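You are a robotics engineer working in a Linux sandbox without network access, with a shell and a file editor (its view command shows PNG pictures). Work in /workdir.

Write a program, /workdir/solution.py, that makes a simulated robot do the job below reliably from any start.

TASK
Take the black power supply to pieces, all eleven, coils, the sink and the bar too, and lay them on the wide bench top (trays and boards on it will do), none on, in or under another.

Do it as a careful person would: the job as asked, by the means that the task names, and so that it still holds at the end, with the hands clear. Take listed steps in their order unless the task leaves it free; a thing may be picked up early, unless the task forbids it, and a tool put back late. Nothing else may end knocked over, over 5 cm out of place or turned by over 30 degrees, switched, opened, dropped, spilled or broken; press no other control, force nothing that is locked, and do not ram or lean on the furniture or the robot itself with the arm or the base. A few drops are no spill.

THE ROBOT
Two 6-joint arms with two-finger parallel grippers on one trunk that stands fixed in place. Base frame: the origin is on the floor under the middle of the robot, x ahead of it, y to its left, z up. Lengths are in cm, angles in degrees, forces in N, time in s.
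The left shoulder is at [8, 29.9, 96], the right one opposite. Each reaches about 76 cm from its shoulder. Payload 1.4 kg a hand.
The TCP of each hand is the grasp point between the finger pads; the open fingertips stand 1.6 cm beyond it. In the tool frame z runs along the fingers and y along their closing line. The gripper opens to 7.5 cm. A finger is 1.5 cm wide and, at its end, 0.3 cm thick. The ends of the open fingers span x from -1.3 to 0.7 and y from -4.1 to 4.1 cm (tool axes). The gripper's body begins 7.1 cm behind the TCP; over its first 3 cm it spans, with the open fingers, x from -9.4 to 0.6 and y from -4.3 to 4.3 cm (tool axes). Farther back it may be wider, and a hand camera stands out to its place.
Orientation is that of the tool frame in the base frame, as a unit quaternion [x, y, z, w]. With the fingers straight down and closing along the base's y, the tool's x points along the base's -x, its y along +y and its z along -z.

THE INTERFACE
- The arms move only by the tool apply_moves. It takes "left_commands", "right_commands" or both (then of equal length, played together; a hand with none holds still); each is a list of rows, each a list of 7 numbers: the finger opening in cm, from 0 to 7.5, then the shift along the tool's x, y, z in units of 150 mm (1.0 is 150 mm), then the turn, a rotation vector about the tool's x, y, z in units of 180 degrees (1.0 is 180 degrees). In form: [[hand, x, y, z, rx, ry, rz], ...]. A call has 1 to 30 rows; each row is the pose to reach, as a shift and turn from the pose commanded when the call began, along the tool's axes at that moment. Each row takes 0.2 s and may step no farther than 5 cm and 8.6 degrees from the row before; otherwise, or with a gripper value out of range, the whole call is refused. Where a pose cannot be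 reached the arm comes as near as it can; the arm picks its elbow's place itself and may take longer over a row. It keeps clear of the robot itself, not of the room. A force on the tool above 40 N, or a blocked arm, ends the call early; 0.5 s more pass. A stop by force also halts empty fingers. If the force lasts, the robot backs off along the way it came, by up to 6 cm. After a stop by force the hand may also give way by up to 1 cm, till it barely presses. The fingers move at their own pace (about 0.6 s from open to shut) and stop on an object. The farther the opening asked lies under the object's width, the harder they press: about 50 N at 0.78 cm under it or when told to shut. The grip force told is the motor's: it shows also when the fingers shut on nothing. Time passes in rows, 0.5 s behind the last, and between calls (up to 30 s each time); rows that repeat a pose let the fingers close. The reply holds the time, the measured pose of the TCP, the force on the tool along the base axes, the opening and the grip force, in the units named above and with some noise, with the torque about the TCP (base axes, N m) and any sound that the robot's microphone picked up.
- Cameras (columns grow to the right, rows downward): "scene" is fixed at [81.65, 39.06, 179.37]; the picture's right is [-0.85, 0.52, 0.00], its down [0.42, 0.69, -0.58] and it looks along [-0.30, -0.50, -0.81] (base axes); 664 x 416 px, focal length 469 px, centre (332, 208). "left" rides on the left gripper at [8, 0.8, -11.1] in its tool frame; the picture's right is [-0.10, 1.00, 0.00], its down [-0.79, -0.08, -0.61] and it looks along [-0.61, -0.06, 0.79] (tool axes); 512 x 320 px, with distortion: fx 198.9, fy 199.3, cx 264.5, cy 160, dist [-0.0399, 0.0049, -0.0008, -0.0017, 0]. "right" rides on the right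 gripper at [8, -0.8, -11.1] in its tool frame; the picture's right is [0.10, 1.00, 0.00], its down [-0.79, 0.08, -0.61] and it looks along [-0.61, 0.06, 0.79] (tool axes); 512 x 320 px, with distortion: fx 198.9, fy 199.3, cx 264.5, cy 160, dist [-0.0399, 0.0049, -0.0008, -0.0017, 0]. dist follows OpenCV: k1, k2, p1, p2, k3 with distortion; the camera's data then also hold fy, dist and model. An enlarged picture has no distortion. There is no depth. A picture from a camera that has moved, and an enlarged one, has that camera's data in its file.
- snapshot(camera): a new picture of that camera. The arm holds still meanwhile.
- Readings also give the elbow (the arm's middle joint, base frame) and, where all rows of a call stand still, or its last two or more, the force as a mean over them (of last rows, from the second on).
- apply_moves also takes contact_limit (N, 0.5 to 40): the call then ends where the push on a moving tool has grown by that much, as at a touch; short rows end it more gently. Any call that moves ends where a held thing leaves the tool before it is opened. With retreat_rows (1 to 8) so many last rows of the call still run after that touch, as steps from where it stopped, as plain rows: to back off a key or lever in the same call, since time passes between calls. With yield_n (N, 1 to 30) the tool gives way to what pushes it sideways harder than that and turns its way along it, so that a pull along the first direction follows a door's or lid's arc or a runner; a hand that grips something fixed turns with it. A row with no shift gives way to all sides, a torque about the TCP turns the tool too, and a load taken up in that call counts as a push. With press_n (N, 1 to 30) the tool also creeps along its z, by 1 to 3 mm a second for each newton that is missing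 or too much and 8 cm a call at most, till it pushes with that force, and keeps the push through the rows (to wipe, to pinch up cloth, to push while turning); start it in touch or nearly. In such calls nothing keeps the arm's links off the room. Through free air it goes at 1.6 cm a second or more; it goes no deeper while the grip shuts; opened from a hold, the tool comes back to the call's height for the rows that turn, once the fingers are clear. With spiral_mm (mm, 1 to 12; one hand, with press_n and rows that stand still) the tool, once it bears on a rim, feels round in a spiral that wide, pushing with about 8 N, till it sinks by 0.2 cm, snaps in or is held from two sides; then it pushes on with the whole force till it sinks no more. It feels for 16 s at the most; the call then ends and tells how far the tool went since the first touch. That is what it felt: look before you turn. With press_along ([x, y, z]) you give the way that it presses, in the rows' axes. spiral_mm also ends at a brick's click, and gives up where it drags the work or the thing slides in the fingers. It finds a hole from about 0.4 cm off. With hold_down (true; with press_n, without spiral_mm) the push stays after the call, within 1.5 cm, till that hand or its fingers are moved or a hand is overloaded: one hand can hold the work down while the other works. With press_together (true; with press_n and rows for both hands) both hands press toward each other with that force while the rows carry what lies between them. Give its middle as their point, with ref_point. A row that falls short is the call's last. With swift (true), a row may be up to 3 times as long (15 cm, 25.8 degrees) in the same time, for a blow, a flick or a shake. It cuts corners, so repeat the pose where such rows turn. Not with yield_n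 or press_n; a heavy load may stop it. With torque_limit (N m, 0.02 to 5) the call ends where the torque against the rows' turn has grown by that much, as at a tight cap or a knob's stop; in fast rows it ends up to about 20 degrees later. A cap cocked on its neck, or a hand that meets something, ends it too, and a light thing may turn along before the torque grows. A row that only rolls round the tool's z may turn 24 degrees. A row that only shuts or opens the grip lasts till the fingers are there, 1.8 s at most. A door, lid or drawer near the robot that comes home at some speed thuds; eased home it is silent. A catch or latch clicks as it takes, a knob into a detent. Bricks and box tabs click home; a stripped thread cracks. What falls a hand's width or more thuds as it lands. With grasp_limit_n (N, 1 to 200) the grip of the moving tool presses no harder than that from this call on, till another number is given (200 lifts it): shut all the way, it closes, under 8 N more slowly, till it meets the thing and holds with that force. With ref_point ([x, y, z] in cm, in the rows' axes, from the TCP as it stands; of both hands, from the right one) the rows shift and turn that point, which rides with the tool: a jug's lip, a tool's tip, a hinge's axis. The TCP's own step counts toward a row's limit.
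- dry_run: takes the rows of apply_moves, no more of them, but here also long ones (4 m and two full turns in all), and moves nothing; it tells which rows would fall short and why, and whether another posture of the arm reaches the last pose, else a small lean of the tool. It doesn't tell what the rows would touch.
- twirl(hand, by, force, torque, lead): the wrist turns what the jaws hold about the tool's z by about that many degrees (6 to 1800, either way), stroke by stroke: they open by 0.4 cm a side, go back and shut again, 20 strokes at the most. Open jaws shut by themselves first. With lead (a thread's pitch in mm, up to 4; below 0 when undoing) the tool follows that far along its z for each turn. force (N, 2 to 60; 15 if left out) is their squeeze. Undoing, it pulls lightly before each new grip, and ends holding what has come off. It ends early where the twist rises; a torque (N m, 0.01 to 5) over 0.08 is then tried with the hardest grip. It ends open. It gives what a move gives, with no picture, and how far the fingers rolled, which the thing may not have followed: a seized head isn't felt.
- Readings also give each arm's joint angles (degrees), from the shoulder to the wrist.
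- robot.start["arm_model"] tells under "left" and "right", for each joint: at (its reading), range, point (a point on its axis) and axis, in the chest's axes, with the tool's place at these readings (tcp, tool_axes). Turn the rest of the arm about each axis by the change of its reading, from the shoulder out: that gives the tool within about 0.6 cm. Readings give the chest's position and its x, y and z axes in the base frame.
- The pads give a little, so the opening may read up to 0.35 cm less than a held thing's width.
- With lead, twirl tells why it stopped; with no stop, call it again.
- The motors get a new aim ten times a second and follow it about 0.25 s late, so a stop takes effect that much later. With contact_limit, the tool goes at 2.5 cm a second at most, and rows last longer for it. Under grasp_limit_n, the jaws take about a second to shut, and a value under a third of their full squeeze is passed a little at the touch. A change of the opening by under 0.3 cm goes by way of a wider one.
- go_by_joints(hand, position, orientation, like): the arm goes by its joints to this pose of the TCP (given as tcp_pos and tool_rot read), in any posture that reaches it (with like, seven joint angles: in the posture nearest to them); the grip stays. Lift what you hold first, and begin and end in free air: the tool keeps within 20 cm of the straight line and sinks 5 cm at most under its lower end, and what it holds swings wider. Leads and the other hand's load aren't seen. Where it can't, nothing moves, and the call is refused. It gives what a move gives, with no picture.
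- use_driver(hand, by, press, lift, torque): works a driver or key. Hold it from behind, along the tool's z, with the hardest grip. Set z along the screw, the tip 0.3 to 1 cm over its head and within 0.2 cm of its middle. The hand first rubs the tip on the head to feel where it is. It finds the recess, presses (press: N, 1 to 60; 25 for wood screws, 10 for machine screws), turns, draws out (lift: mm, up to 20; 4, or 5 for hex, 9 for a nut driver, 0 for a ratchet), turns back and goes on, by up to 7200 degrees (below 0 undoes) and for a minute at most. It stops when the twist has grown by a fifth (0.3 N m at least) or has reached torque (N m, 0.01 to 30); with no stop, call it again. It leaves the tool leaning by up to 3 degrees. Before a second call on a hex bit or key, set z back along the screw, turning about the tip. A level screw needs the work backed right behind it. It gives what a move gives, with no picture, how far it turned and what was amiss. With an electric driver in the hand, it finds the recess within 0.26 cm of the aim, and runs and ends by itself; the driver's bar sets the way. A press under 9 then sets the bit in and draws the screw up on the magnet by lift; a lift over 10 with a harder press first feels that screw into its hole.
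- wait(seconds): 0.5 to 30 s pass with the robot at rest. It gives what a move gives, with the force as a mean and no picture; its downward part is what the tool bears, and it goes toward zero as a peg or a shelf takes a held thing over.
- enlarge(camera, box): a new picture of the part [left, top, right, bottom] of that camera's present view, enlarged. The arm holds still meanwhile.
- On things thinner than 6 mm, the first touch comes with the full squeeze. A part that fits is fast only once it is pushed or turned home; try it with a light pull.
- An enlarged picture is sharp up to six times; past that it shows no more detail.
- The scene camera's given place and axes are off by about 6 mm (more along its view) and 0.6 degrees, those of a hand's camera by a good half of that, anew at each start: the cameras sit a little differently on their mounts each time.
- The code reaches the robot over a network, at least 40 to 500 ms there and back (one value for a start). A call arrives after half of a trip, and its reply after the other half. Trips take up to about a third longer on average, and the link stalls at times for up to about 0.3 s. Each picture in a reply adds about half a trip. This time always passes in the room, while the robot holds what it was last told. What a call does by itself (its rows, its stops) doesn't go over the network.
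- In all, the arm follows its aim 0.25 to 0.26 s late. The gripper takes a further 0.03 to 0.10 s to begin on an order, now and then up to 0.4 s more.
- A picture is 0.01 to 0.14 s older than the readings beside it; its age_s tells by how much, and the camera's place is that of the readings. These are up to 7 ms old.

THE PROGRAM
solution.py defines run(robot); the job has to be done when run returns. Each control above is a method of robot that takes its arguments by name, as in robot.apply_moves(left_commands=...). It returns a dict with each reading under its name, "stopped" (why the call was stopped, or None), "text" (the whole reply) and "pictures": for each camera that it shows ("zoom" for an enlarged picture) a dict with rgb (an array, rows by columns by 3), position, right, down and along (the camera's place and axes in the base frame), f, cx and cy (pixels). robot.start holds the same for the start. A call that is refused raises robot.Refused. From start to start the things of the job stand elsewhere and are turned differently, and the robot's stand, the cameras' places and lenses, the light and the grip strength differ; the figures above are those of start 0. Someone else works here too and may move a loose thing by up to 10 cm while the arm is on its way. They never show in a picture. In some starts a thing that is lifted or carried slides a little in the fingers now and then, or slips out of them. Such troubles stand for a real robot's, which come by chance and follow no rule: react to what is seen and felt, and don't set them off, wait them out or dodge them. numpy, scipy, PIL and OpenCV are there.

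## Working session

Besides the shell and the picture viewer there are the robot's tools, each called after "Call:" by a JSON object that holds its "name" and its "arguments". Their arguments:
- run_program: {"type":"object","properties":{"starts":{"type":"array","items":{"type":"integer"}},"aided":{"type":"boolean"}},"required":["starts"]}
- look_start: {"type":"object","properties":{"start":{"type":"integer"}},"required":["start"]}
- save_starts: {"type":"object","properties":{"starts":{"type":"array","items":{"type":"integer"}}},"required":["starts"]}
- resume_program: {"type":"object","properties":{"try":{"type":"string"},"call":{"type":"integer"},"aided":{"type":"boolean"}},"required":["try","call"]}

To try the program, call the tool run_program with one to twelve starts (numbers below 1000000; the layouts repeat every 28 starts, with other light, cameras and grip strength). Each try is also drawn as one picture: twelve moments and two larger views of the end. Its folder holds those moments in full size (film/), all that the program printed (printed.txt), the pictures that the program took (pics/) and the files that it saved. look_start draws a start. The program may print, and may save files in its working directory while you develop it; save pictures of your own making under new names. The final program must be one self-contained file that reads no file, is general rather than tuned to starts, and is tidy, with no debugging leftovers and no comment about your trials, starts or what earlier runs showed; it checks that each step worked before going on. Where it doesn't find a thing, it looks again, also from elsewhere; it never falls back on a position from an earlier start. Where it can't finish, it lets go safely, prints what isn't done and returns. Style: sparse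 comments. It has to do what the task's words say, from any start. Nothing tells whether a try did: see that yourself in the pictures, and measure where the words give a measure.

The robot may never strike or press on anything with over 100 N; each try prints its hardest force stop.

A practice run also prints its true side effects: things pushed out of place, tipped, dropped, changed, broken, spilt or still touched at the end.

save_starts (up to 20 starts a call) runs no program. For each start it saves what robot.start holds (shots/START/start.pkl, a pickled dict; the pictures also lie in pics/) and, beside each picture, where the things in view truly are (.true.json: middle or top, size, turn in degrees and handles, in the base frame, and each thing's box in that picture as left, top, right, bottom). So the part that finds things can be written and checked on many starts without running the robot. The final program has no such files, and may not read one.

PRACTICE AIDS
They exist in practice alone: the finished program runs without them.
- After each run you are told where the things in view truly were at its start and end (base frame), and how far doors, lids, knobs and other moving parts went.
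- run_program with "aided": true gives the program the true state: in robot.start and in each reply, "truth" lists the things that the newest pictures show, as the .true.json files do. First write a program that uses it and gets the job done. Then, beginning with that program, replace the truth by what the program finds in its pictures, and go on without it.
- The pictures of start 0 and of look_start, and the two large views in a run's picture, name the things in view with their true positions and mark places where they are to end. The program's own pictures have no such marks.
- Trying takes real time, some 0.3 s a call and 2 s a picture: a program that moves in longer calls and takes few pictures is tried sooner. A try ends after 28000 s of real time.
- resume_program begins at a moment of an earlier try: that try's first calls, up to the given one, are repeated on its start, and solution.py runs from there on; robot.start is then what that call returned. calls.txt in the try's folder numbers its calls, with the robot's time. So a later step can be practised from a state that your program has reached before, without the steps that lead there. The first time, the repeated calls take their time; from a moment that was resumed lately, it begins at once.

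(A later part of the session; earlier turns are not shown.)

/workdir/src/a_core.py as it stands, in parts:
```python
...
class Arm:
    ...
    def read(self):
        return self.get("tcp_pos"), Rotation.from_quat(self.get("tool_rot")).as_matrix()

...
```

View /workdir/viz/a.png

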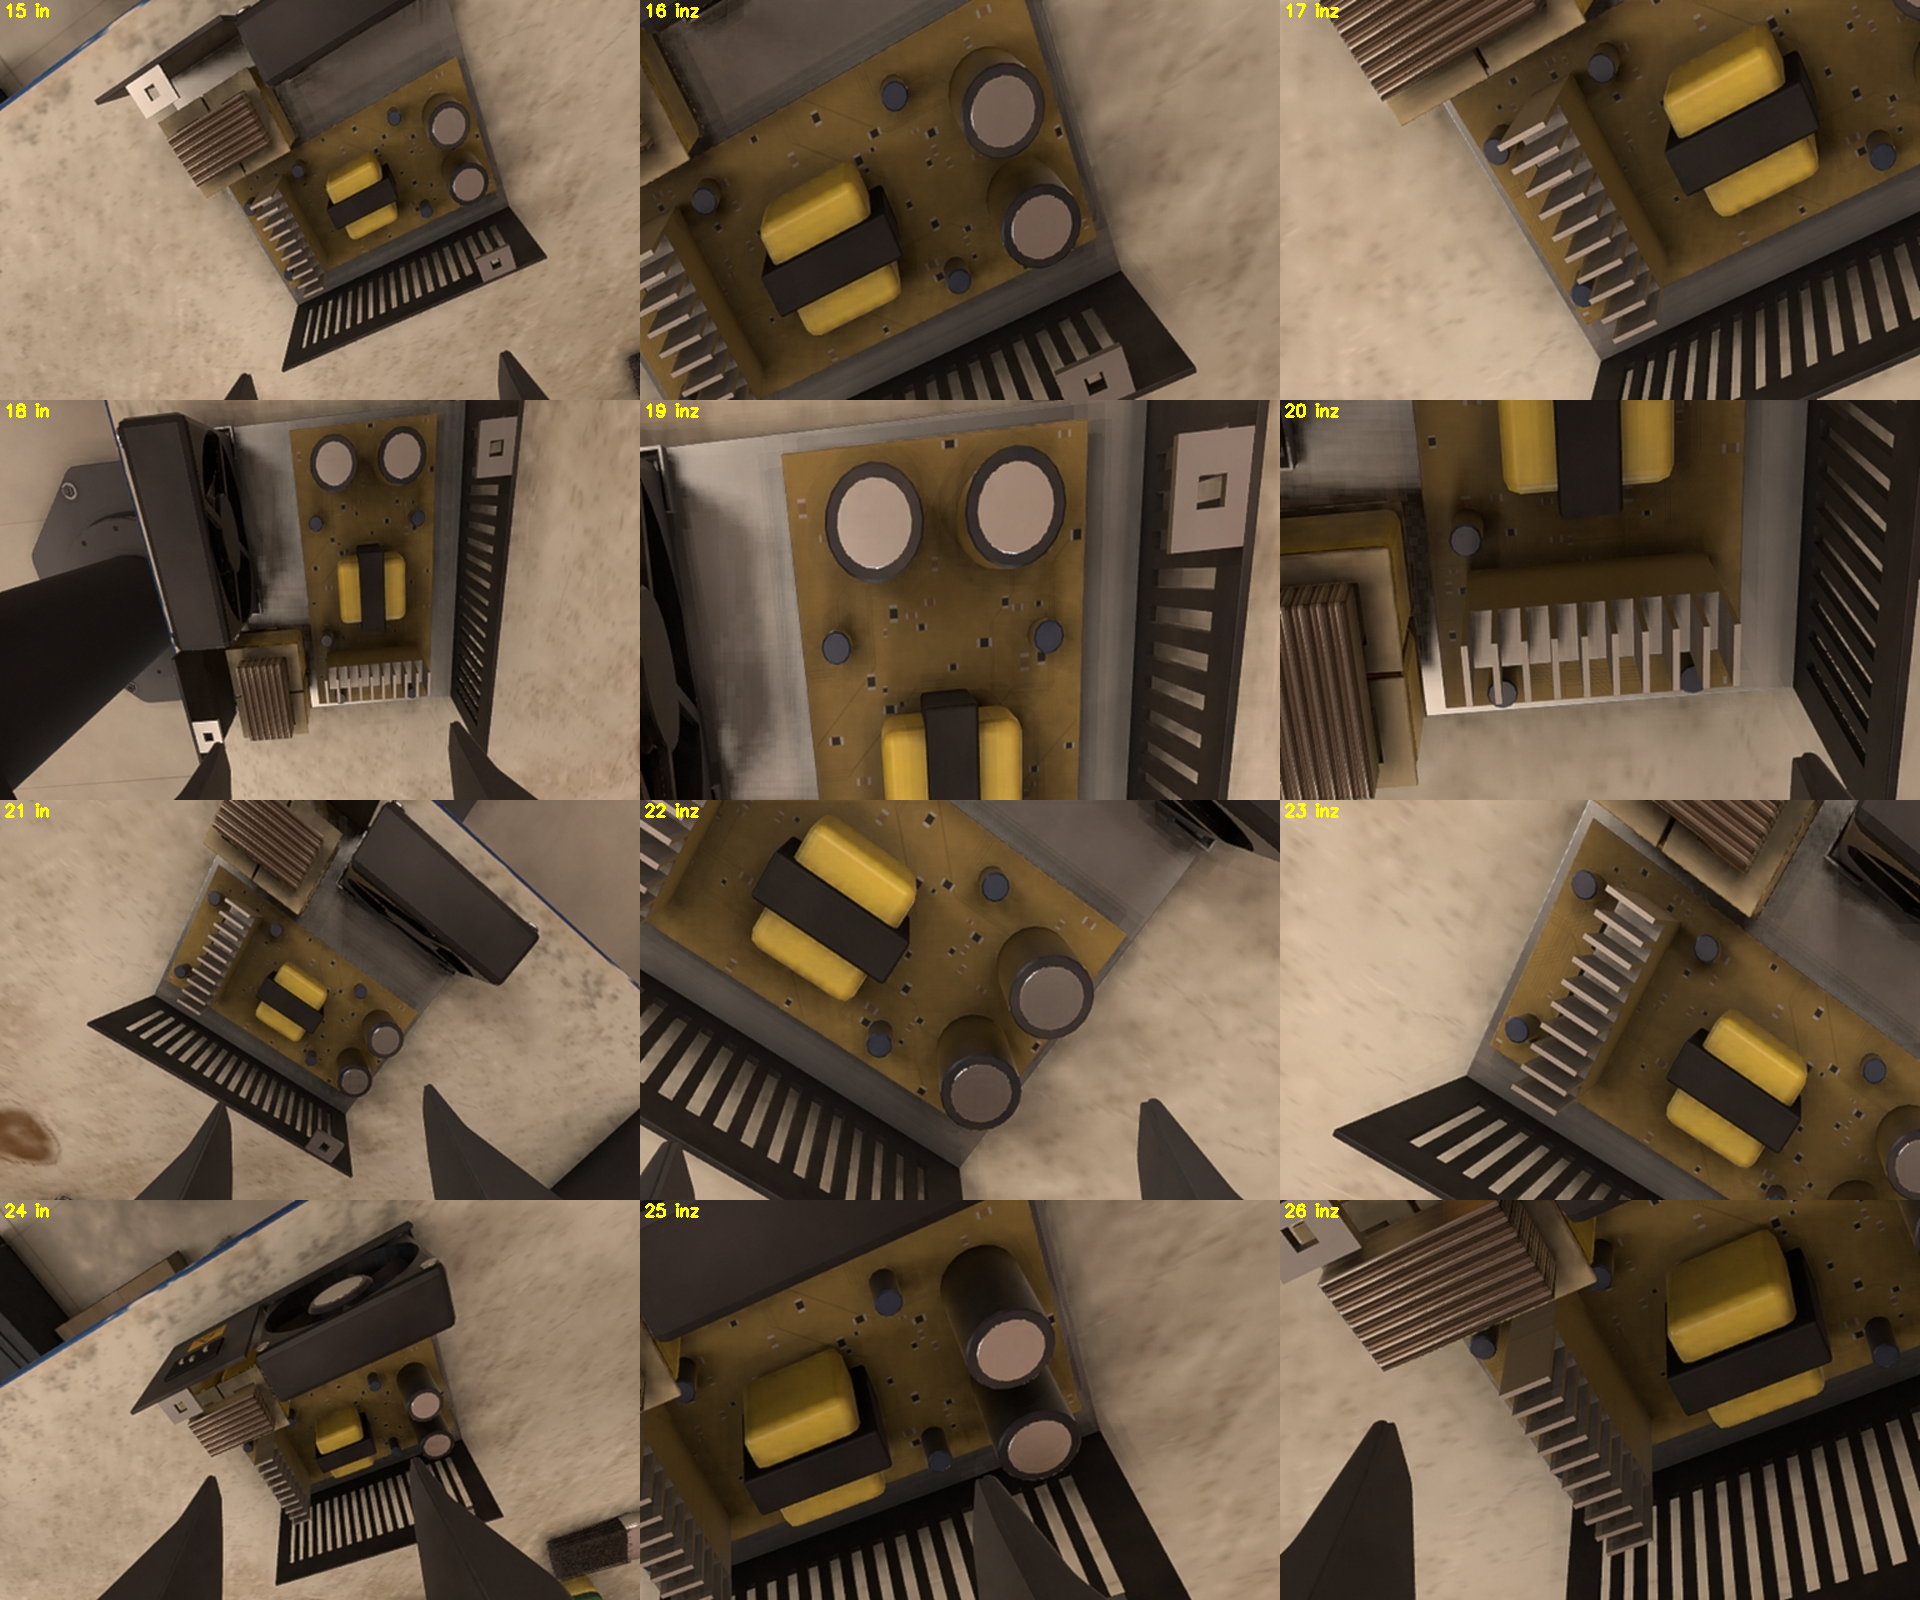

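```bash
cd /workdir; grep -h -E "^tips|variant|range" runs/008_*/printed.txt | tr '\n' ';'; echo; for s in 26 5; do python3 - <<E
import re
for l in open('runs/008_start$s/printed.txt').read().split('\n')[:125]:
    m=re.match(r'(turned \d+|set|pull|lifted|down) l t (\S+) p .*?loc (\[.*?\]) lag (\[.*?\]) .*F (\[.*?\]) T (\[.*?\]) w (.*)',l)
    if m and m[1]!='pull': print('\n' if m[1]=='set' else '',m[1],m[2],m[3],m[5] if m[1]!='set' else '',end=' | ')
    m=re.match(r'    (rise \S+|open|truth) (\[.*?\)\])( \[.*)?',l)
    if m and m[1]!='truth':
        sc=eval(m[2]);print(m[1][:10],[(c[2],y,t) for c,y,t in sc if c[2]>80],[(c,t) for c,y,t in eval(m[3])] if m[3] else '',end=' | ')
    if l.startswith('lifted'): break
E
echo; done
```

```text
variant (16, 1, 1.4, 30);tips right [0.38 0.14 1.82];tips left [ 0.76 -0.18  1.77];range -154.83989829881466 65.16010170118534;range -144.0683969242831 85.93160307571692;variant (12, 1, 1.0, 200);tips right [ 0.43 -0.29  1.61];tips left [0.89 0.08 1.23];range -158.24256179397906 71.75743820602094;range -124.0377841707036 95.9622158292964;variant (20, 0, 1.0, 20);tips right [ 0.42 -0.16  1.53];tips left [0.18 0.17 2.2 ];range -154.3148492955141 65.68515070448589;range -131.18515943662115 88.81484056337884;variant (8, 0, 0, 200);tips right [0.77 0.02 1.52];tips left [ 0.6  -0.1   1.42];range -161.70073787648968 68.29926212351032;range -133.49338123258298 96.50661876741702;variant (16, 0, 0, 20);tips right [0.47 0.2  1.48];tips left [ 0.2  -0.3   1.35];range -147.84337038547832 72.15662961452168;range -127.32064039092215 92.67935960907785;variant (20, 1, 0.7, 200);tips right [ 0.99 -0.03  1.3 ];tips left [ 0.48 -0.23  1.94];range -160.55703363376549 69.44296636623451;range -138.49842544609143 91.50157455390857;
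 down 23.9 [ 5.08 -6.19 10.61] [ 0.6 -0.1 -0.2] | 
 set 26.1 [ 4.87 -6.22 10.16]  |  turned 230 32.5 [ 4.88 -6.2  10.21] [-0.6 -0.2 -0.7] | rise 0.041 [(84.9, -88.0, 0), (84.9, 143.0, 0)] [([37.7, 15.7, 81.4], 0)] | open [(84.9, -88.0, 0), (84.9, 143.0, 0)]  | 
 set 41.2 [ 4.95 -6.22 10.26]  |  turned 460 47.5 [ 4.92 -6.2  10.33] [0.3 0.7 3.5] | rise 0.049 [(84.9, -88.0, 0), (85.0, 13.0, 0)] [([37.7, 15.7, 81.4], 0)] | open [(84.9, -88.0, 0), (85.0, 13.0, 0)]  | 
 set 55.1 [ 5.   -6.21 10.28]  |  turned 690 61.4 [ 4.86 -6.16 10.31] [-0.6 -0.6  1.2] | rise 0.059 [(84.9, -88.0, 0), (85.1, -118.0, 0)] [([37.7, 15.7, 81.4], 0)] | open [(84.9, -88.0, 0), (85.0, -118.0, 0)]  | 
 set 70.3 [ 5.07 -6.23 10.46]  |  turned 920 76.7 [ 4.87 -6.15 10.48] [-1.5  0.  -0.1] | rise 0.079 [(84.9, -88.0, 0), (85.1, 112.0, 0)] [([37.7, 15.7, 81.4], 0)] | open [(84.9, -88.0, 0), (85.1, 112.0, 0)]  | 
 set 84.4 [ 4.99 -6.27 10.42]  |  turned 1150 90.7 [ 4.8  -6.11 10.44] [ 1.  -0.8 -0.6] | rise 0.802 [(84.9, -88.0, 0), (85.9, -18.0, 0)] [([37.7, 15.7, 81.4], 0)] |  lifted 94.2 [ 4.7  -6.33 14.1 ] [-1.4  0.3 -1.4] | 
 down 22.7 [ 4.98 -6.07 10.64] [ 0.1 -0.2  0.6] | 
 set 24.8 [ 4.95 -6.34 10.16]  |  turned 220 30.8 [ 4.88 -6.08 10.24] [-1.4  0.8  0.3] | open [(84.9, -94.0, 0), (84.9, 125.0, 0)]  | 
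 set 36.2 [ 4.93 -6.27 10.34]  |  turned 440 42.0 [ 4.96 -6.17 10.39] [ 0.1 -0.4  0.4] | open [(84.9, -94.0, 0), (85.0, -14.0, 0)]  | 
 set 48.7 [ 5.02 -6.13 10.41]  |  turned 660 54.4 [ 5.02 -6.15 10.44] [ 0.5 -0.4  1.8] | open [(84.9, -94.0, 0), (85.0, -155.0, 0)]  | 
 set 59.9 [ 4.92 -6.23 10.34]  |  turned 880 65.7 [ 4.88 -6.08 10.43] [-0.1  0.5  1.2] | open [(84.9, -94.0, 0), (85.1, 64.0, 0)]  | 
 set 70.0 [ 4.98 -6.16 10.36]  |  turned 1100 75.8 [ 4.97 -6.17 10.35] [ 1.5 -0.6  0.4] | open [(84.9, -94.0, 0), (85.1, -77.0, 0)]  | 
 set 80.2 [ 5.02 -6.12 10.45]  |  turned 1320 86.0 [ 5.   -6.2  10.46] [ 2.4 -1.3 -0.4] | open [(84.9, -94.0, 0), (85.1, 142.0, 0)]  | 
 set 90.3 [ 4.95 -6.2  10.45]  |  turned 1540 96.1 [ 5.06 -6.17 10.46] [-0.7  0.3  0.5] | open [(84.9, -94.0, 0), (85.1, 4.0, 0)]  | 
 set 100.6 [ 5.01 -6.2  10.5 ]  |  turned 1760 106.4 [ 5.06 -6.13 10.48] [ 1.4 -0.5  0.5] |  lifted 108.3 [ 4.91 -6.33 13.2 ] [ 0.4 -0.4 -0.9] | 
```

```bash
cd /workdir && ls && cat src/a_core.py
```

```text
dev
pics
runs
shots
solution.py
src
start0
viz
"""Takes the black power supply to pieces and lays the pieces apart on the bench."""
import cv2
import numpy as np
from scipy.ndimage import map_coordinates
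from scipy.spatial.transform import Rotation

BENCH_Z = 76.0
UP = np.array([0.0, 0.0, 1.0])
JOINTS = [0, 1, 3, 4, 5, 6]
LIMITS = np.array([[-148, 173], [-88, 118], [2, 175], [-88, 88], [2, 178], [-118, 118]], float)
UPPER_ARM, FOREARM, WRIST_LINK, ELBOW_BEND = 26.4, 25.223, 7.4, 13.76
WRIST = np.array([-4.4, 0.0, -16.63])
FLIP = np.diag([-1.0, 1.0, -1.0])


class Trouble(Exception):
    pass


def rot(axis, deg):
    a = np.radians(np.asarray(deg, float))
    i, j = (axis + 1) % 3, (axis + 2) % 3
    m = np.zeros(a.shape + (3, 3))
    m[..., axis, axis] = 1
    m[..., i, i] = m[..., j, j] = np.cos(a)
    m[..., j, i] = np.sin(a)
    m[..., i, j] = -np.sin(a)
    return m


def rz(deg):
    return rot(2, deg)


def from_rv(deg):
    return Rotation.from_rotvec(deg, degrees=True).as_matrix()


def to_rv(m):
    return Rotation.from_matrix(m).as_rotvec(degrees=True)


def mv(m, v):
    return np.einsum("...ij,...j->...i", m, v)


def tr(m):
    return np.swapaxes(m, -1, -2)


def wrap(deg):
    return (deg + 180) % 360 - 180


def norm(v):
    return np.linalg.norm(v, axis=-1)


def hand(yaw, lean=0.0, side=0.0):
    """Fingers down, camera behind them; lean swings the tips ahead, side to the left."""
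    return rz(yaw) @ rot(1, -np.asarray(lean, float)) @ rot(0, side) @ FLIP


def forward(q, sign):
    turn = rz(-sign * q[..., 0])
    a = np.radians(np.stack([q[..., 1], q[..., 1] + q[..., 2] - ELBOW_BEND, q[..., 1:4].sum(-1)], -1))
    links = np.array([UPPER_ARM, FOREARM, WRIST_LINK])
    wrist = turn[..., 0] * (2 + np.sin(a) @ links)[..., None] + UP * (np.cos(a) @ links)[..., None]
    R = (turn @ rot(1, q[..., 1:4].sum(-1) - 180) @ rot(0, sign * (q[..., 4] - 90))
         @ rz(sign * q[..., 5]) @ FLIP)
    return wrist + [6, 30 * sign, 96] - R @ WRIST, R


def inverse(p, R, sign):
    """Joint angles, and how many degrees they keep from their limits (below 0: out of reach)."""
    w = p + R @ WRIST - [6, 30 * sign, 96]
    azimuth = np.degrees(np.arctan2(w[..., 1], w[..., 0]))
    m = rz(-azimuth) @ R @ FLIP
    pitch = np.degrees(np.arctan2(m[..., 0, 2], m[..., 2, 2]))
    tilt = np.degrees(np.arcsin(np.clip(-m[..., 1, 2], -1, 1)))
    roll = np.degrees(np.arctan2(m[..., 1, 0], m[..., 1, 1]))
    r = norm(w[..., :2]) - 2 + WRIST_LINK * np.sin(np.radians(pitch))
    h = w[..., 2] + WRIST_LINK * np.cos(np.radians(pitch))
    cos = (r * r + h * h - UPPER_ARM ** 2 - FOREARM ** 2) / (2 * UPPER_ARM * FOREARM)
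    bend = np.arccos(np.clip(cos, -1, 1))
    q1 = np.degrees(np.arctan2(r, h) - np.arctan2(FOREARM * np.sin(bend), UPPER_ARM + FOREARM * np.cos(bend)))
    q2 = np.degrees(bend) + ELBOW_BEND
    q = np.stack([-sign * azimuth, q1, q2, pitch + 180 - q1 - q2, 90 + sign * tilt, sign * roll], -1)
    margin = np.minimum(q - LIMITS[:, 0], LIMITS[:, 1] - q).min(-1)
    return q, np.minimum(margin, np.where(cos < 1, np.degrees(bend), 100 * (1 - cos)) - 22)


class Camera:
    """A picture and the pose it was taken from: x_camera = R (x - c)."""

    def __init__(self, pic, R=None, c=None):
        self.pic = pic
        self.f = pic["f"]
        self.centre = np.array([pic["cx"], pic["cy"]]) - 0.5
        if R is None:
            u, _, v = np.linalg.svd(np.array([pic["right"], pic["down"], pic["along"]]))
            R, c = u @ v, np.array(pic["position"], float)
        self.R, self.c = R, c

    def project(self, x):
        v = (np.asarray(x) - self.c) @ self.R.T
        return self.f * v[..., :2] / np.maximum(v[..., 2:], 0.5) + self.centre

    def ray(self, u):
        d = (np.asarray(u, float) - self.centre) / self.f
        return np.concatenate([d, np.ones(d.shape[:-1] + (1,))], -1) @ self.R

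    def hit(self, u, z):
        d = self.ray(u)
        return self.c + d * (z - self.c[2]) / d[..., 2:]

    def into(self, R, t):
        return Camera(self.pic, self.R @ R, R.T @ (self.c - t))

    def inside(self, u, border=0):
        h, w = self.pic["rgb"].shape[:2]
        return ((u >= border) & (u <= [w - 1 - border, h - 1 - border])).all(-1)

    def flatten(self, image, z, x0, y0, nx, ny, step):
        """The image as it lies on the level plane z; columns run along x, rows along y."""
        x, y = np.meshgrid(x0 + step * np.arange(nx), y0 + step * np.arange(ny))
        u = self.project(np.dstack([x, y, np.full_like(x, z)])).astype(np.float32)
        return cv2.remap(image, u[..., 0], u[..., 1], cv2.INTER_LINEAR), self.inside(u)


# Errors of one arm: joint zeros, shift and turn of its base, turn of its camera,
# and a shift and turn that hold only near the present posture.
ARM_SPREAD = np.array([1.2, 1.2, 1.2, 3.5, 2.0, 2.0] + [1.2] * 3 + [0.6] * 3 + [0.4] * 3
                      + [0.1] * 3 + [0.2] * 3)
FINGER_TIP = np.array([0.55, 0.0, 1.68])


class Filter:
    """Kalman filter over both arms' errors and the supply's x, y and yaw."""

    def __init__(self):
        self.x = np.zeros(45)
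        self.P = np.diag(np.r_[ARM_SPREAD, ARM_SPREAD, 3, 3, 10] ** 2)

    @property
    def supply(self):
        return rz(self.x[44]), np.array([self.x[42], self.x[43], BENCH_Z])

    def loosen_supply(self, cm, deg):
        self.P[42:, 42:] += np.diag([cm, cm, deg]) ** 2

    def forget_local(self, arm, travel):
        k = np.arange(15, 21) + arm.first
        keep = np.exp(-travel / 15)
        self.x[k] *= keep
        self.P[k] *= keep
        self.P[:, k] *= keep
        self.P[k, k] += (1 - keep ** 2) * ARM_SPREAD[15:] ** 2

    def predict(self, arm, pic, x=None):
        """The camera in the supply's frame, and its Jacobian (shift in cm, turn in degrees)."""
        xs = (self.x if x is None else x) + np.vstack([np.zeros(45), 0.01 * np.eye(45)])
        R, c = arm.camera_pose(pic, xs[:, arm.first:arm.first + 21])
        turn = rz(xs[:, 44])
        c = mv(tr(turn), c - np.c_[xs[:, 42:44], np.full(46, BENCH_Z)])
        R = R @ turn
        return Camera(pic, R[0], c[0]), np.c_[c[1:] - c[0], to_rv(tr(R[1:]) @ R[0])].T / 0.01

    def surprise(self, arm, seen, noise):
        cam, J = self.predict(arm, seen.pic)
        e = np.r_[seen.c - cam.c, to_rv(seen.R.T @ cam.R)]
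        return e @ np.linalg.solve(J @ self.P @ J.T + noise, e)

    def update(self, arm, seen, noise):
        x = self.x
        for _ in range(3):
            cam, J = self.predict(arm, seen.pic, x)
            e = np.r_[seen.c - cam.c, to_rv(seen.R.T @ cam.R)] + J @ (x - self.x)
            gain = self.P @ J.T @ np.linalg.inv(J @ self.P @ J.T + noise)
            x = self.x + gain @ e
        self.x = x
        self.P = self.P - gain @ J @ self.P
        self.P = (self.P + self.P.T) / 2


class Arm:
    """One arm, moved in true bench coordinates through the filter's model of its errors."""

    def __init__(self, robot, name, belief):
        self.robot, self.name, self.belief = robot, name, belief
        self.sign = s = 1 if name == "left" else -1
        self.first = 0 if s > 0 else 21
        self.reply = robot.start
        self.cmd = self.read()
        self.opening = 7.5
        self.cam_at = np.array([8.04, 0.78 * s, -11.07])
        u, _, v = np.linalg.svd([[-0.0972 * s, 0.9953, 0], [-0.787, -0.077 * s, -0.612],
                                 [-0.6091, -0.0593 * s, 0.7909]])
        self.cam_axes = u @ v
        self.tip_seen = self.cam_axes @ (FINGER_TIP - self.cam_at)

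    def get(self, key):
        return np.array(self.reply[self.name + "_" + key], float)

    def read(self):
        return self.get("tcp_pos"), Rotation.from_quat(self.get("tool_rot")).as_matrix()

    @property
    def errors(self):
        return self.belief.x[self.first:self.first + 21]

    @property
    def width(self):
        return float(self.get("grip_width"))

    def true(self, p, R, e=None):
        e = self.errors if e is None else e
        q = inverse(p, R, self.sign)[0]
        p0, R0 = forward(q, self.sign)
        p1, R1 = forward(q + e[..., :6], self.sign)
        base, turn = np.array([6, 30 * self.sign, 96]), from_rv(e[..., 9:12])
        p = mv(turn, p1 + p - p0 - base) + base + e[..., 6:9] + e[..., 15:18]
        return p, from_rv(e[..., 18:21]) @ turn @ R1 @ tr(R0) @ R

    def to_read(self, p, R):
        rp, rR = p, R
        for _ in range(4):
            tp, tR = self.true(rp, rR)
            rp, rR = rp + p - tp, R @ tr(tR) @ rR
        return rp, rR

    def pose(self):
        return self.true(*self.read())

    def aim(self):
        return self.true(*self.cmd)

    def margin(self, p, R):
        return inverse(*self.to_read(p, R), self.sign)[1]

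    def mounted(self, p, R, e=None):
        e = self.errors if e is None else e
        axes = self.cam_axes @ from_rv(e[..., 12:15])
        return axes @ tr(R), p + mv(R, FINGER_TIP - mv(tr(axes), self.tip_seen))

    def tool_in(self, pic, e=None):
        cam = Camera(pic)
        R = cam.R.T @ self.cam_axes
        return self.true(cam.c - R @ self.cam_at, R, e)

    def camera_pose(self, pic, e=None):
        return self.mounted(*self.tool_in(pic, e), e)

    def pixels(self, points, p, R):
        """Where points would lie in the whole picture, were the hand at p, R."""
        axes, c = self.mounted(p, R)
        v = (points - c[..., None, :]) @ tr(axes)
        return 199 * v[..., :2] / np.maximum(v[..., 2:], 0.5) + [264.5, 160]

    def enlarge(self, box):
        box = [int(round(v)) for v in box]
        return self.robot.enlarge(camera=self.name, box=box)["pictures"]["zoom"]

    def photo(self, points, border=8):
        u = np.clip(self.pixels(np.asarray(points, float), *self.pose()), 0, [512, 320])
        low, high = u.min(0) - border, u.max(0) + border
        half = np.clip(((high - low) / [3.2, 2]).max(), 27, 160) * np.array([1.6, 1])
        middle = np.clip((low + high) / 2, half, [512, 320] - half)
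        pic = self.enlarge(np.r_[middle - half, middle + half])
        return Camera(pic, *self.camera_pose(pic))

    def play(self, ps, Rs, opening=None, **options):
        """Runs poses given as readings; returns why it stopped early, or None."""
        if opening is not None:
            self.opening = float(np.clip(opening, 0, 7.5))
        for i in range(0, len(ps), 30):
            p0, R0 = self.cmd
            p, R = ps[i:i + 30], Rs[i:i + 30]
            rows = np.c_[np.full(len(p), self.opening), (p - p0) @ R0 / 15, to_rv(R0.T @ R) / 180]
            self.reply = self.robot.apply_moves(**{self.name + "_commands": rows.tolist()}, **options)
            self.cmd = p[-1], R[-1]
            self.belief.forget_local(self, norm(p[-1] - p0) + norm(to_rv(R0.T @ R[-1])) / 5)
            stop = self.reply["stopped"] or ("out of reach" if "out of reach" in self.reply["text"] else None)
            if stop:
                self.cmd = self.read()
                return stop
        return None

    def move(self, way, opening=None, step=2.5, turn=8.0, hold=0, **options):
        """Straight lines through the true poses in way."""
        p0, R0 = self.cmd
        ps, Rs = [], []
        for pose in way:
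            p, R = self.to_read(np.asarray(pose[0], float), pose[1])
            rv = to_rv(R0.T @ R)
            n = int(max(norm(p - p0) / step, norm(rv) / turn)) + 1
            t = np.arange(1, n + 1)[:, None] / n
            ps += list(p0 + t * (p - p0))
            Rs += list(R0 @ from_rv(t * rv))
            p0, R0 = p, R
        return self.play(np.array(ps + [p0] * hold), np.array(Rs + [R0] * hold), opening, **options)

    def shift(self, by, **options):
        p, R = self.aim()
        return self.move([(p + by, R)], **options)

    def grip(self, opening, rows=1, **options):
        return self.play(np.array([self.cmd[0]] * rows), np.array([self.cmd[1]] * rows), opening, **options)

    def settle(self, p, R, within=0.1, tries=4):
        """Works off what friction and sag leave between the hand and p, R."""
        goal = self.to_read(np.asarray(p, float), R)
        for _ in range(tries):
            at = self.read()
            miss, twist = goal[0] - at[0], to_rv(goal[1] @ at[1].T)
            if norm(miss) < within and norm(twist) < 1:
                break
            miss, twist = miss / max(1, norm(miss) / 3), twist / max(1, norm(twist) / 6)
            if self.play((self.cmd[0] + miss)[None], (from_rv(twist) @ self.cmd[1])[None]):
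                break
        return norm(goal[0] - self.read()[0])
```

```bash
cd /workdir && cat src/b_vision.py && cat dev/hooks.py dev/xlook.py dev/x2.py dev/build.sh dev/show.py; ls runs
```

```text
def brightness(pic):
    return cv2.GaussianBlur(np.sqrt(pic["rgb"].astype(np.float32).mean(2) / 255), (0, 0), 0.6)


def outline(x0, x1, y0, y1, z, sign=0):
    c = np.array([(x0, y0, z), (x1, y0, z), (x1, y1, z), (x0, y1, z)], float)
    return [(c[i], c[(i + 1) % 4], sign) for i in range(4)]


def dots(edges, step=0.25):
    """Points along edges, with their direction and the sign of the step in brightness."""
    points, along, signs = [], [], []
    for a, b, sign in edges:
        a, b = np.array(a, float), np.array(b, float)
        n = max(2, int(norm(b - a) / step))
        points += list(a + (np.arange(n)[:, None] + 0.5) / n * (b - a))
        along += [(b - a) / norm(b - a)] * n
        signs += [sign] * n
    return np.array(points), np.array(along), np.array(signs)


def seek_edges(cam, image, model, reach, least=0.035):
    points, along, signs = model
    u = cam.project(points)
    d = cam.project(points + 0.05 * along) - u
    d /= norm(d)[:, None] + 1e-9
    n = np.c_[-d[:, 1], d[:, 0]]
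    s = np.arange(-reach - 1, reach + 1.01, 0.5)
    line = u[:, None] + s[:, None] * n[:, None]
    profile = sum(map_coordinates(image, np.moveaxis(line + k * d[:, None], 2, 0)[::-1], order=1, mode="nearest")
                  for k in (-1, 0, 1)) / 3
    slope, s = profile[:, 2:] - profile[:, :-2], s[1:-1]
    slope = np.where(signs[:, None] == 0, np.abs(slope), slope * signs[:, None])
    j = np.clip(np.argmax(slope * np.exp(-0.3 * (s / reach) ** 2), 1), 1, len(s) - 2)
    a, b, c = (slope[np.arange(len(j)), j + k] for k in (-1, 0, 1))
    off = s[j] + 0.5 * np.clip(0.5 * (a - c) / np.minimum(a - 2 * b + c, -1e-6), -1, 1)
    return u + off[:, None] * n, n, (b > least) & cam.inside(u, 2)


def fit_edges(cam, image, model, spread, reaches=(12, 6, 3, 2, 2), least=0.035):
    """Moves the camera till the model's edges meet the picture's; gives the fit's information too."""
    points, start, prior = model[0], cam, np.linalg.inv(spread)
    for reach in reaches:
        found, n, ok = seek_edges(cam, image, model, reach, least)
        scale = max(0.4, reach / 4)
        for _ in range(5):
            v = (points - cam.c) @ cam.R.T
            miss = ((cam.project(points) - found) * n).sum(1)
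            a = np.c_[n, -(n * v[:, :2]).sum(1) / v[:, 2]] * cam.f / v[:, 2:] @ cam.R
            J = np.c_[-a, np.radians(np.cross(a, points - cam.c))]
            w = ok / (1 + (miss / scale) ** 2) ** 2 / (2 * scale) ** 2
            info = J.T @ (J * w[:, None])
            e = np.r_[cam.c - start.c, to_rv(cam.R.T @ start.R)]
            d = -np.linalg.solve(info + prior, J.T @ (w * miss) + prior @ e)
            cam = Camera(cam.pic, cam.R @ from_rv(d[3:]).T, cam.c + d[:3])
    miss = ((cam.project(points) - found) * n).sum(1)
    return cam, ok & (np.abs(miss) < 0.9), info


# The supply's own frame: origin under its middle, the fan's wall toward -y.
HOOD_TOP = 8.4
RATING = (-6.7, -2.08, -5.5, -1.28)
SCRAP = (2.16, 6.22, 3.29, 4.74)
HOOD_EDGES = dots(outline(-7.5, 7.5, -7, 7, HOOD_TOP, 1) + outline(*RATING, HOOD_TOP, -1)
                  + outline(*SCRAP, HOOD_TOP, -1))
HOOD_CORNERS = np.array([(x, y, HOOD_TOP) for x in (-7.5, 7.5) for y in (-7, 7)])
SCREWS = np.array([(5.0, -6.2, 0.0), (-5.0, 6.2, 0.0)])


def match_hood(cam, image, reach, turns, step=0.15):
    n, m = int(6.8 / step), int(reach / step)
    x, y = np.meshgrid(*[np.arange(-n, n + 1) * step] * 2)
    pattern = np.zeros(x.shape, np.float32)
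    for x0, x1, y0, y1 in (RATING, SCRAP):
        pattern[(x > x0) & (x < x1) & (y > y0) & (y < y1)] = 1
    best = (-1, cam)
    for turn in turns:
        turned = cam.into(rz(turn), np.zeros(3))
        flat, seen = turned.flatten(image, HOOD_TOP, *[-(n + m) * step] * 2, *[2 * (n + m) + 1] * 2, step)
        flat[~seen] = 0.4
        _, score, _, at = cv2.minMaxLoc(cv2.matchTemplate(flat, pattern, cv2.TM_CCOEFF_NORMED))
        if score > best[0]:
            best = score, turned.into(np.eye(3), np.r_[(np.array(at) - m) * step, 0])
    return best


def find_tip(cam, image, guess):
    """Pixel of a dark fingertip against the bare bench, or None."""
    x0, y0 = (cam.project(guess) - [30, 26]).astype(int)
    part = cv2.resize(image[y0:y0 + 70, x0:x0 + 60], None, fx=4, fy=4, interpolation=cv2.INTER_CUBIC)
    dark, light = np.percentile(part, [5, 70])
    _, labels = cv2.connectedComponents((part < (dark + light) / 2).astype(np.uint8))
    if light - dark < 0.15 or not labels[-1].any():
        return None
    finger = labels == np.bincount(labels[-1][labels[-1] > 0]).argmax()
    widths = finger.sum(1)
    top = np.argmax(widths >= 12)
    if not 8 < top < 200 or widths[top + 20] > 70 or widths[top + 60] > 130:
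        return None
    return np.array([x0 + (np.nonzero(finger[top + 6:top + 14])[1].mean() + 0.5) / 4, y0 + top / 4]) - 0.5


def measure_tips(arm, pic):
    """The point midway between the open fingertips, in the camera's axes."""
    cam, image = Camera(pic, arm.cam_axes, arm.cam_at), brightness(pic)
    half = np.array([0, arm.width / 2 + 0.17, 0])
    tips = [find_tip(cam, image, FINGER_TIP + s * half) for s in (-1, 1)]
    if tips[0] is None or tips[1] is None:
        return None
    a, b = cam.ray(tips)
    reach, left_over = np.linalg.lstsq(np.c_[-a, b], 2 * half, rcond=None)[:2]
    middle = (reach[0] * a + reach[1] * b) / 2
    if left_over[0] > 0.25 ** 2 or norm(middle + cam.c - FINGER_TIP) > 1.5:
        return None
    return arm.cam_axes @ middle


# ---- development hooks ----
import pickle, os
np.set_printoptions(precision=2, suppress=True, linewidth=200)
LOG = []
def state(a, tag=''):
    p, R = a.pose(); cp, cR = a.cmd; rp, rR = a.read()
    Rs, ts = a.belief.supply
    print(tag, a.name[0], 't', a.reply['time'], 'p', p, 'loc', Rs.T @ (p - ts), 'lag', rp - cp, to_rv(rR @ cR.T), 'F', a.get('ft_force'), 'T', a.get('wrist_torque'), 'w', a.width, a.get('grip_force'))
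    for l in a.reply['text'].split('\n'):
        if not l.startswith(('left_', 'right_', 'time', 'chest', 'left joints', 'right joints')): print('   >>', l)
def keep(a, pic, tag):
    LOG.append(dict(side=a.name, tag=tag, pic=pic, x=a.belief.x.copy(), P=a.belief.P.copy(), tip=a.tip_seen.copy(), cam=a.camera_pose(pic), tool=a.tool_in(pic), opening=a.width))
def dump():
    pickle.dump(LOG, open('log.pkl', 'wb'))
def find(r, name):
    return [t for t in r['truth'] if t['name'] == name]
def look(a, coarse=False):
    B=a.belief;Rs,ts=B.supply
    pic=a.photo(HOOD_CORNERS@Rs.T+ts,25 if coarse else 10).pic
    cam,J=B.predict(a,pic);g=brightness(pic)
    sc,c1=match_hood(cam,g,5,(-8,-4,0,4,8)) if coarse else (1,cam)
    seen,ok,info=fit_edges(c1,g,HOOD_EDGES,np.diag([2,2,2,5,5,5.])**2)
    noise=np.linalg.inv(info+1e-3*np.eye(6))
    print('look',round(sc,2),ok.sum(),'surprise',round(B.surprise(a,seen,noise),1),seen.c-cam.c,to_rv(seen.R.T@cam.R))
    B.update(a,seen,noise);keep(a,pic,'hood')
def T(a,n): return [(t['centre'],t['yaw'],t['tilt']) for t in find(a.reply,n)]
def run(robot):
    B=Filter();h=find(robot.start,'black supply hood')[0];bx,by=find(robot.start,'wide bench top')[0]['top'][:2]
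    B.x[42:]=[*h['centre'][:2],h['yaw']];c=np.array(h['centre'])
    L=Arm(robot,'left',B);Rr=Arm(robot,'right',B)
    var={-91:(20,0,1.0,20),-88:(12,1,1.0,200),-77:(20,1,0.7,200),-94:(16,0,0,20),-53:(16,1,1.4,30)}[round(h['yaw'])]
    if abs(c[0]-34.6)<.2: var=(8,0,0,200)
    print('variant',var)
    turn,_,pull,force=var
    try:
        for a,y in ((Rr,-40),(L,48)):
            a.move([([bx-21,y,92],hand(0,0))],step=4)
            pic=a.enlarge([160,80,384,220]);t=measure_tips(a,pic);keep(a,pic,'tips')
            print('tips',a.name,None if t is None else a.cam_axes.T@t+a.cam_at)
            if t is not None: a.tip_seen=t
        for d,R in (([0,0,98],hand(-20,5)),([-4,6,95],hand(-60,5)),([2,-4,94],hand(20,5))):
            L.move([(np.r_[c[:2],0]+d,R)],step=4);look(L,True)
        for k in (0,1):
            Rs,ts=B.supply;s=Rs@SCREWS[k]+ts
            az=np.degrees(np.arctan2(s[1]-30,s[0]-6));R=hand(az)
            L.move([(s+[0,0,14],R)],opening=3.0);look(L,True)
            Rs,ts=B.supply;s=Rs@SCREWS[k]+ts+[0,0,10.3]
            ys=az+np.arange(-130,131,10.);ys=ys[L.margin(np.tile(s,(len(ys),1)),hand(ys))>6];print('range',ys[0],ys[-1])
            L.move([(s+[0,0,2.5],hand(ys[0]))],turn=20,swift=True)
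            L.move([(s,hand(ys[0]))],step=1);state(L,'down')
            tot=0;free=False
            while True:
                z=np.array([0,0,min(tot,1200)/360*.08])
                L.settle(s+z,hand(ys[0]),.15,2);state(L,'set')
                L.grip(0,grasp_limit_n=force)
                yy=np.linspace(ys[0],ys[-1],int((ys[-1]-ys[0])/turn)+2)[1:]
                L.move([(s+z,hand(y)) for y in yy],turn=25,swift=True);tot+=ys[-1]-ys[0];state(L,'turned %d'%tot)
                print('    truth',T(L,'brass hood screw'),T(L,'black supply hood'))
                if pull:
                    z0=L.pose()[0][2];L.shift([0,0,pull],step=.5);state(L,'pull');print('    rise',L.pose()[0][2]-z0,T(L,'brass hood screw'),T(L,'black supply hood'))
                    me=[t for t in T(L,'brass hood screw') if norm(np.array(t[0][:2])-s[:2])<3]
                    if me and me[0][0][2]>85.45 and T(L,'black supply hood')[0][0][2]<81.5: free=True
                    else: L.shift([0,0,-pull],step=.5)
                if free or tot>(1900 if pull else 1700): break
                L.grip(3.2);print('    open',T(L,'brass hood screw'))
                L.move([(s+z,hand(y)) for y in np.linspace(ys[-1],ys[0],int((ys[-1]-ys[0])/22)+2)[1:]],turn=25,swift=True)
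            L.shift([0,0,3],step=.7);state(L,'lifted');keep(L,L.photo([L.pose()[0]+[0,0,-1]],30).pic,'lifted')
            p=np.array([bx-14+5*k,by+58,90]);L.move([(p*[0,0,1]+s*[1,1,0],hand(az))],turn=16,swift=True);L.move([(p,hand(0))],step=4);L.move([(p*[1,1,0]+[0,0,78.6],hand(0))],step=2);state(L,'put')
            L.grip(3);L.move([(p,hand(0))],step=4);keep(L,L.photo([p*[1,1,0]+[0,0,77]],10).pic,'put');
            L.move([(np.r_[c[:2],0]+[2,0,93],hand(-30,0))],step=4);look(L,True)
        Rs,ts=B.supply;yaw=B.x[44];R=hand(yaw);s=ts+[0,0,10.4]
        L.move([(s+[0,0,4],R)],opening=3);look(L);Rs,ts=B.supply;s=ts+[0,0,10.4]
        L.move([(s,R)],step=1);L.settle(s,R,.15,2);L.grip(0,grasp_limit_n=200);state(L,'handle');keep(L,L.photo([s],40).pic,'handle')
        L.shift([0,0,3],step=.5,hold=3);state(L,'up3');print(T(L,'black supply hood'),T(L,'black supply chassis'))
        L.shift([0,0,7],step=1,hold=3);state(L,'up10');print(T(L,'black supply hood'),T(L,'black supply chassis'))
        p=np.array([bx-12,by+45,96.]);L.move([(p,hand(-90))]);L.move([(p-[0,0,9.6],hand(-90))],step=1.5);state(L,'hood down');L.grip(4);L.move([(p,hand(-90))]);print(T(L,'black supply hood'))
        Rs,ts=B.supply
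        box=np.array([(x,y,z) for x in(-7.3,7.3) for y in(-7,7) for z in(0,8.3)])@Rs.T+ts
        for d,R in (([3,0,96],hand(-20,0)),([0,-3,92],hand(-90,-5)),([3,3,90],hand(40,-10)),([-3,0,90],hand(-20,5)),([6,0,91],hand(0,-15))):
            p=np.r_[ts[:2],0]+d
            if L.margin(p,R)<2: print('skip');continue
            L.move([(p,R)],opening=7.5,step=4);keep(L,L.photo(box,4).pic,'in')
            for x in(-3.5,3.5): keep(L,L.photo(np.array([(x+i,2+j,z) for i in(-3,3) for j in(-3,3) for z in(1,6)])@Rs.T+ts,0).pic,'inz')
        print(robot.enlarge(camera='left',box=[0,0,512,320])['truth'])
    finally: dump()
#!/bin/bash
# usage: build.sh file...  (appended after the sources)
cd /workdir; cat src/a_core.py src/b_vision.py dev/hooks.py "$@" > solution.py; python3 -c "import solution"
import sys;sys.path.insert(0,'/workdir/dev')
from mont import *
import pickle
# show.py run cols scale tags|slice
d=pickle.load(open(f'/workdir/runs/{sys.argv[1]}/log.pkl','rb'))
d=list(enumerate(d));cols=int(sys.argv[2]);sc=float(sys.argv[3])
for a in sys.argv[4:]:
    if ':' in a: d=eval(f'd[{a}]')
    elif a[0].isdigit(): d=[e for e in d if e[0] in eval(f'[{a}]')]
    else: d=[e for e in d if e[1]['tag'].startswith(tuple(a.split(',')))]
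mont([e['pic']['rgb'][...,::-1].copy() for i,e in d],cols,'/workdir/viz/a.png',[f"{i} {e['tag']}" for i,e in d],sc)
002_start1
004_start0
005_start26
006_start1
006_start27
006_start7
007_start27
008_start23
008_start26
008_start27
008_start4
008_start5
008_start7
```

```bash
cd /workdir && cat dev/mont.py; python3 dev/show.py 008_start26 3 1.0 in; python3 -c "
import pickle
d=pickle.load(open('runs/008_start26/log.pkl','rb'))
print([(i,e['tag']) for i,e in enumerate(d)])"; tail -3 runs/008_start26/calls.txt; ls runs/008_start26
```

```text
import sys,cv2,numpy as np
def mont(ims,cols,out,labels=None,scale=1):
    ims=[cv2.imread(i) if isinstance(i,str) else i for i in ims]
    if scale!=1: ims=[cv2.resize(i,None,fx=scale,fy=scale,interpolation=cv2.INTER_CUBIC if scale>1 else cv2.INTER_AREA) for i in ims]
    h=max(i.shape[0] for i in ims);w=max(i.shape[1] for i in ims)
    rows=(len(ims)+cols-1)//cols
    M=np.zeros((rows*h,cols*w,3),np.uint8)
    for k,i in enumerate(ims):
        y,x=k//cols*h,k%cols*w
        M[y:y+i.shape[0],x:x+i.shape[1]]=i
        if labels: cv2.putText(M,str(labels[k]),(x+4,y+16),0,0.55,(0,255,255),2)
    cv2.imwrite(out,M)
if __name__=='__main__':
    out=sys.argv[1];cols=int(sys.argv[2]);sc=float(sys.argv[3]);fs=sys.argv[4:]
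    mont(fs,cols,out,[f.split('/')[-1] for f in fs],sc)
[(0, 'tips'), (1, 'tips'), (2, 'hood'), (3, 'hood'), (4, 'hood'), (5, 'hood'), (6, 'lifted'), (7, 'put'), (8, 'hood'), (9, 'hood'), (10, 'lifted'), (11, 'put'), (12, 'hood'), (13, 'hood'), (14, 'handle'), (15, 'in'), (16, 'inz'), (17, 'inz'), (18, 'in'), (19, 'inz'), (20, 'inz'), (21, 'in'), (22, 'inz'), (23, 'inz'), (24, 'in'), (25, 'inz'), (26, 'inz')]
129 245.7 s enlarge
130 246.3 s enlarge
131 246.9 s enlarge
calls.txt
film
film.png
log.pkl
pics
printed.txt
solution.py
```

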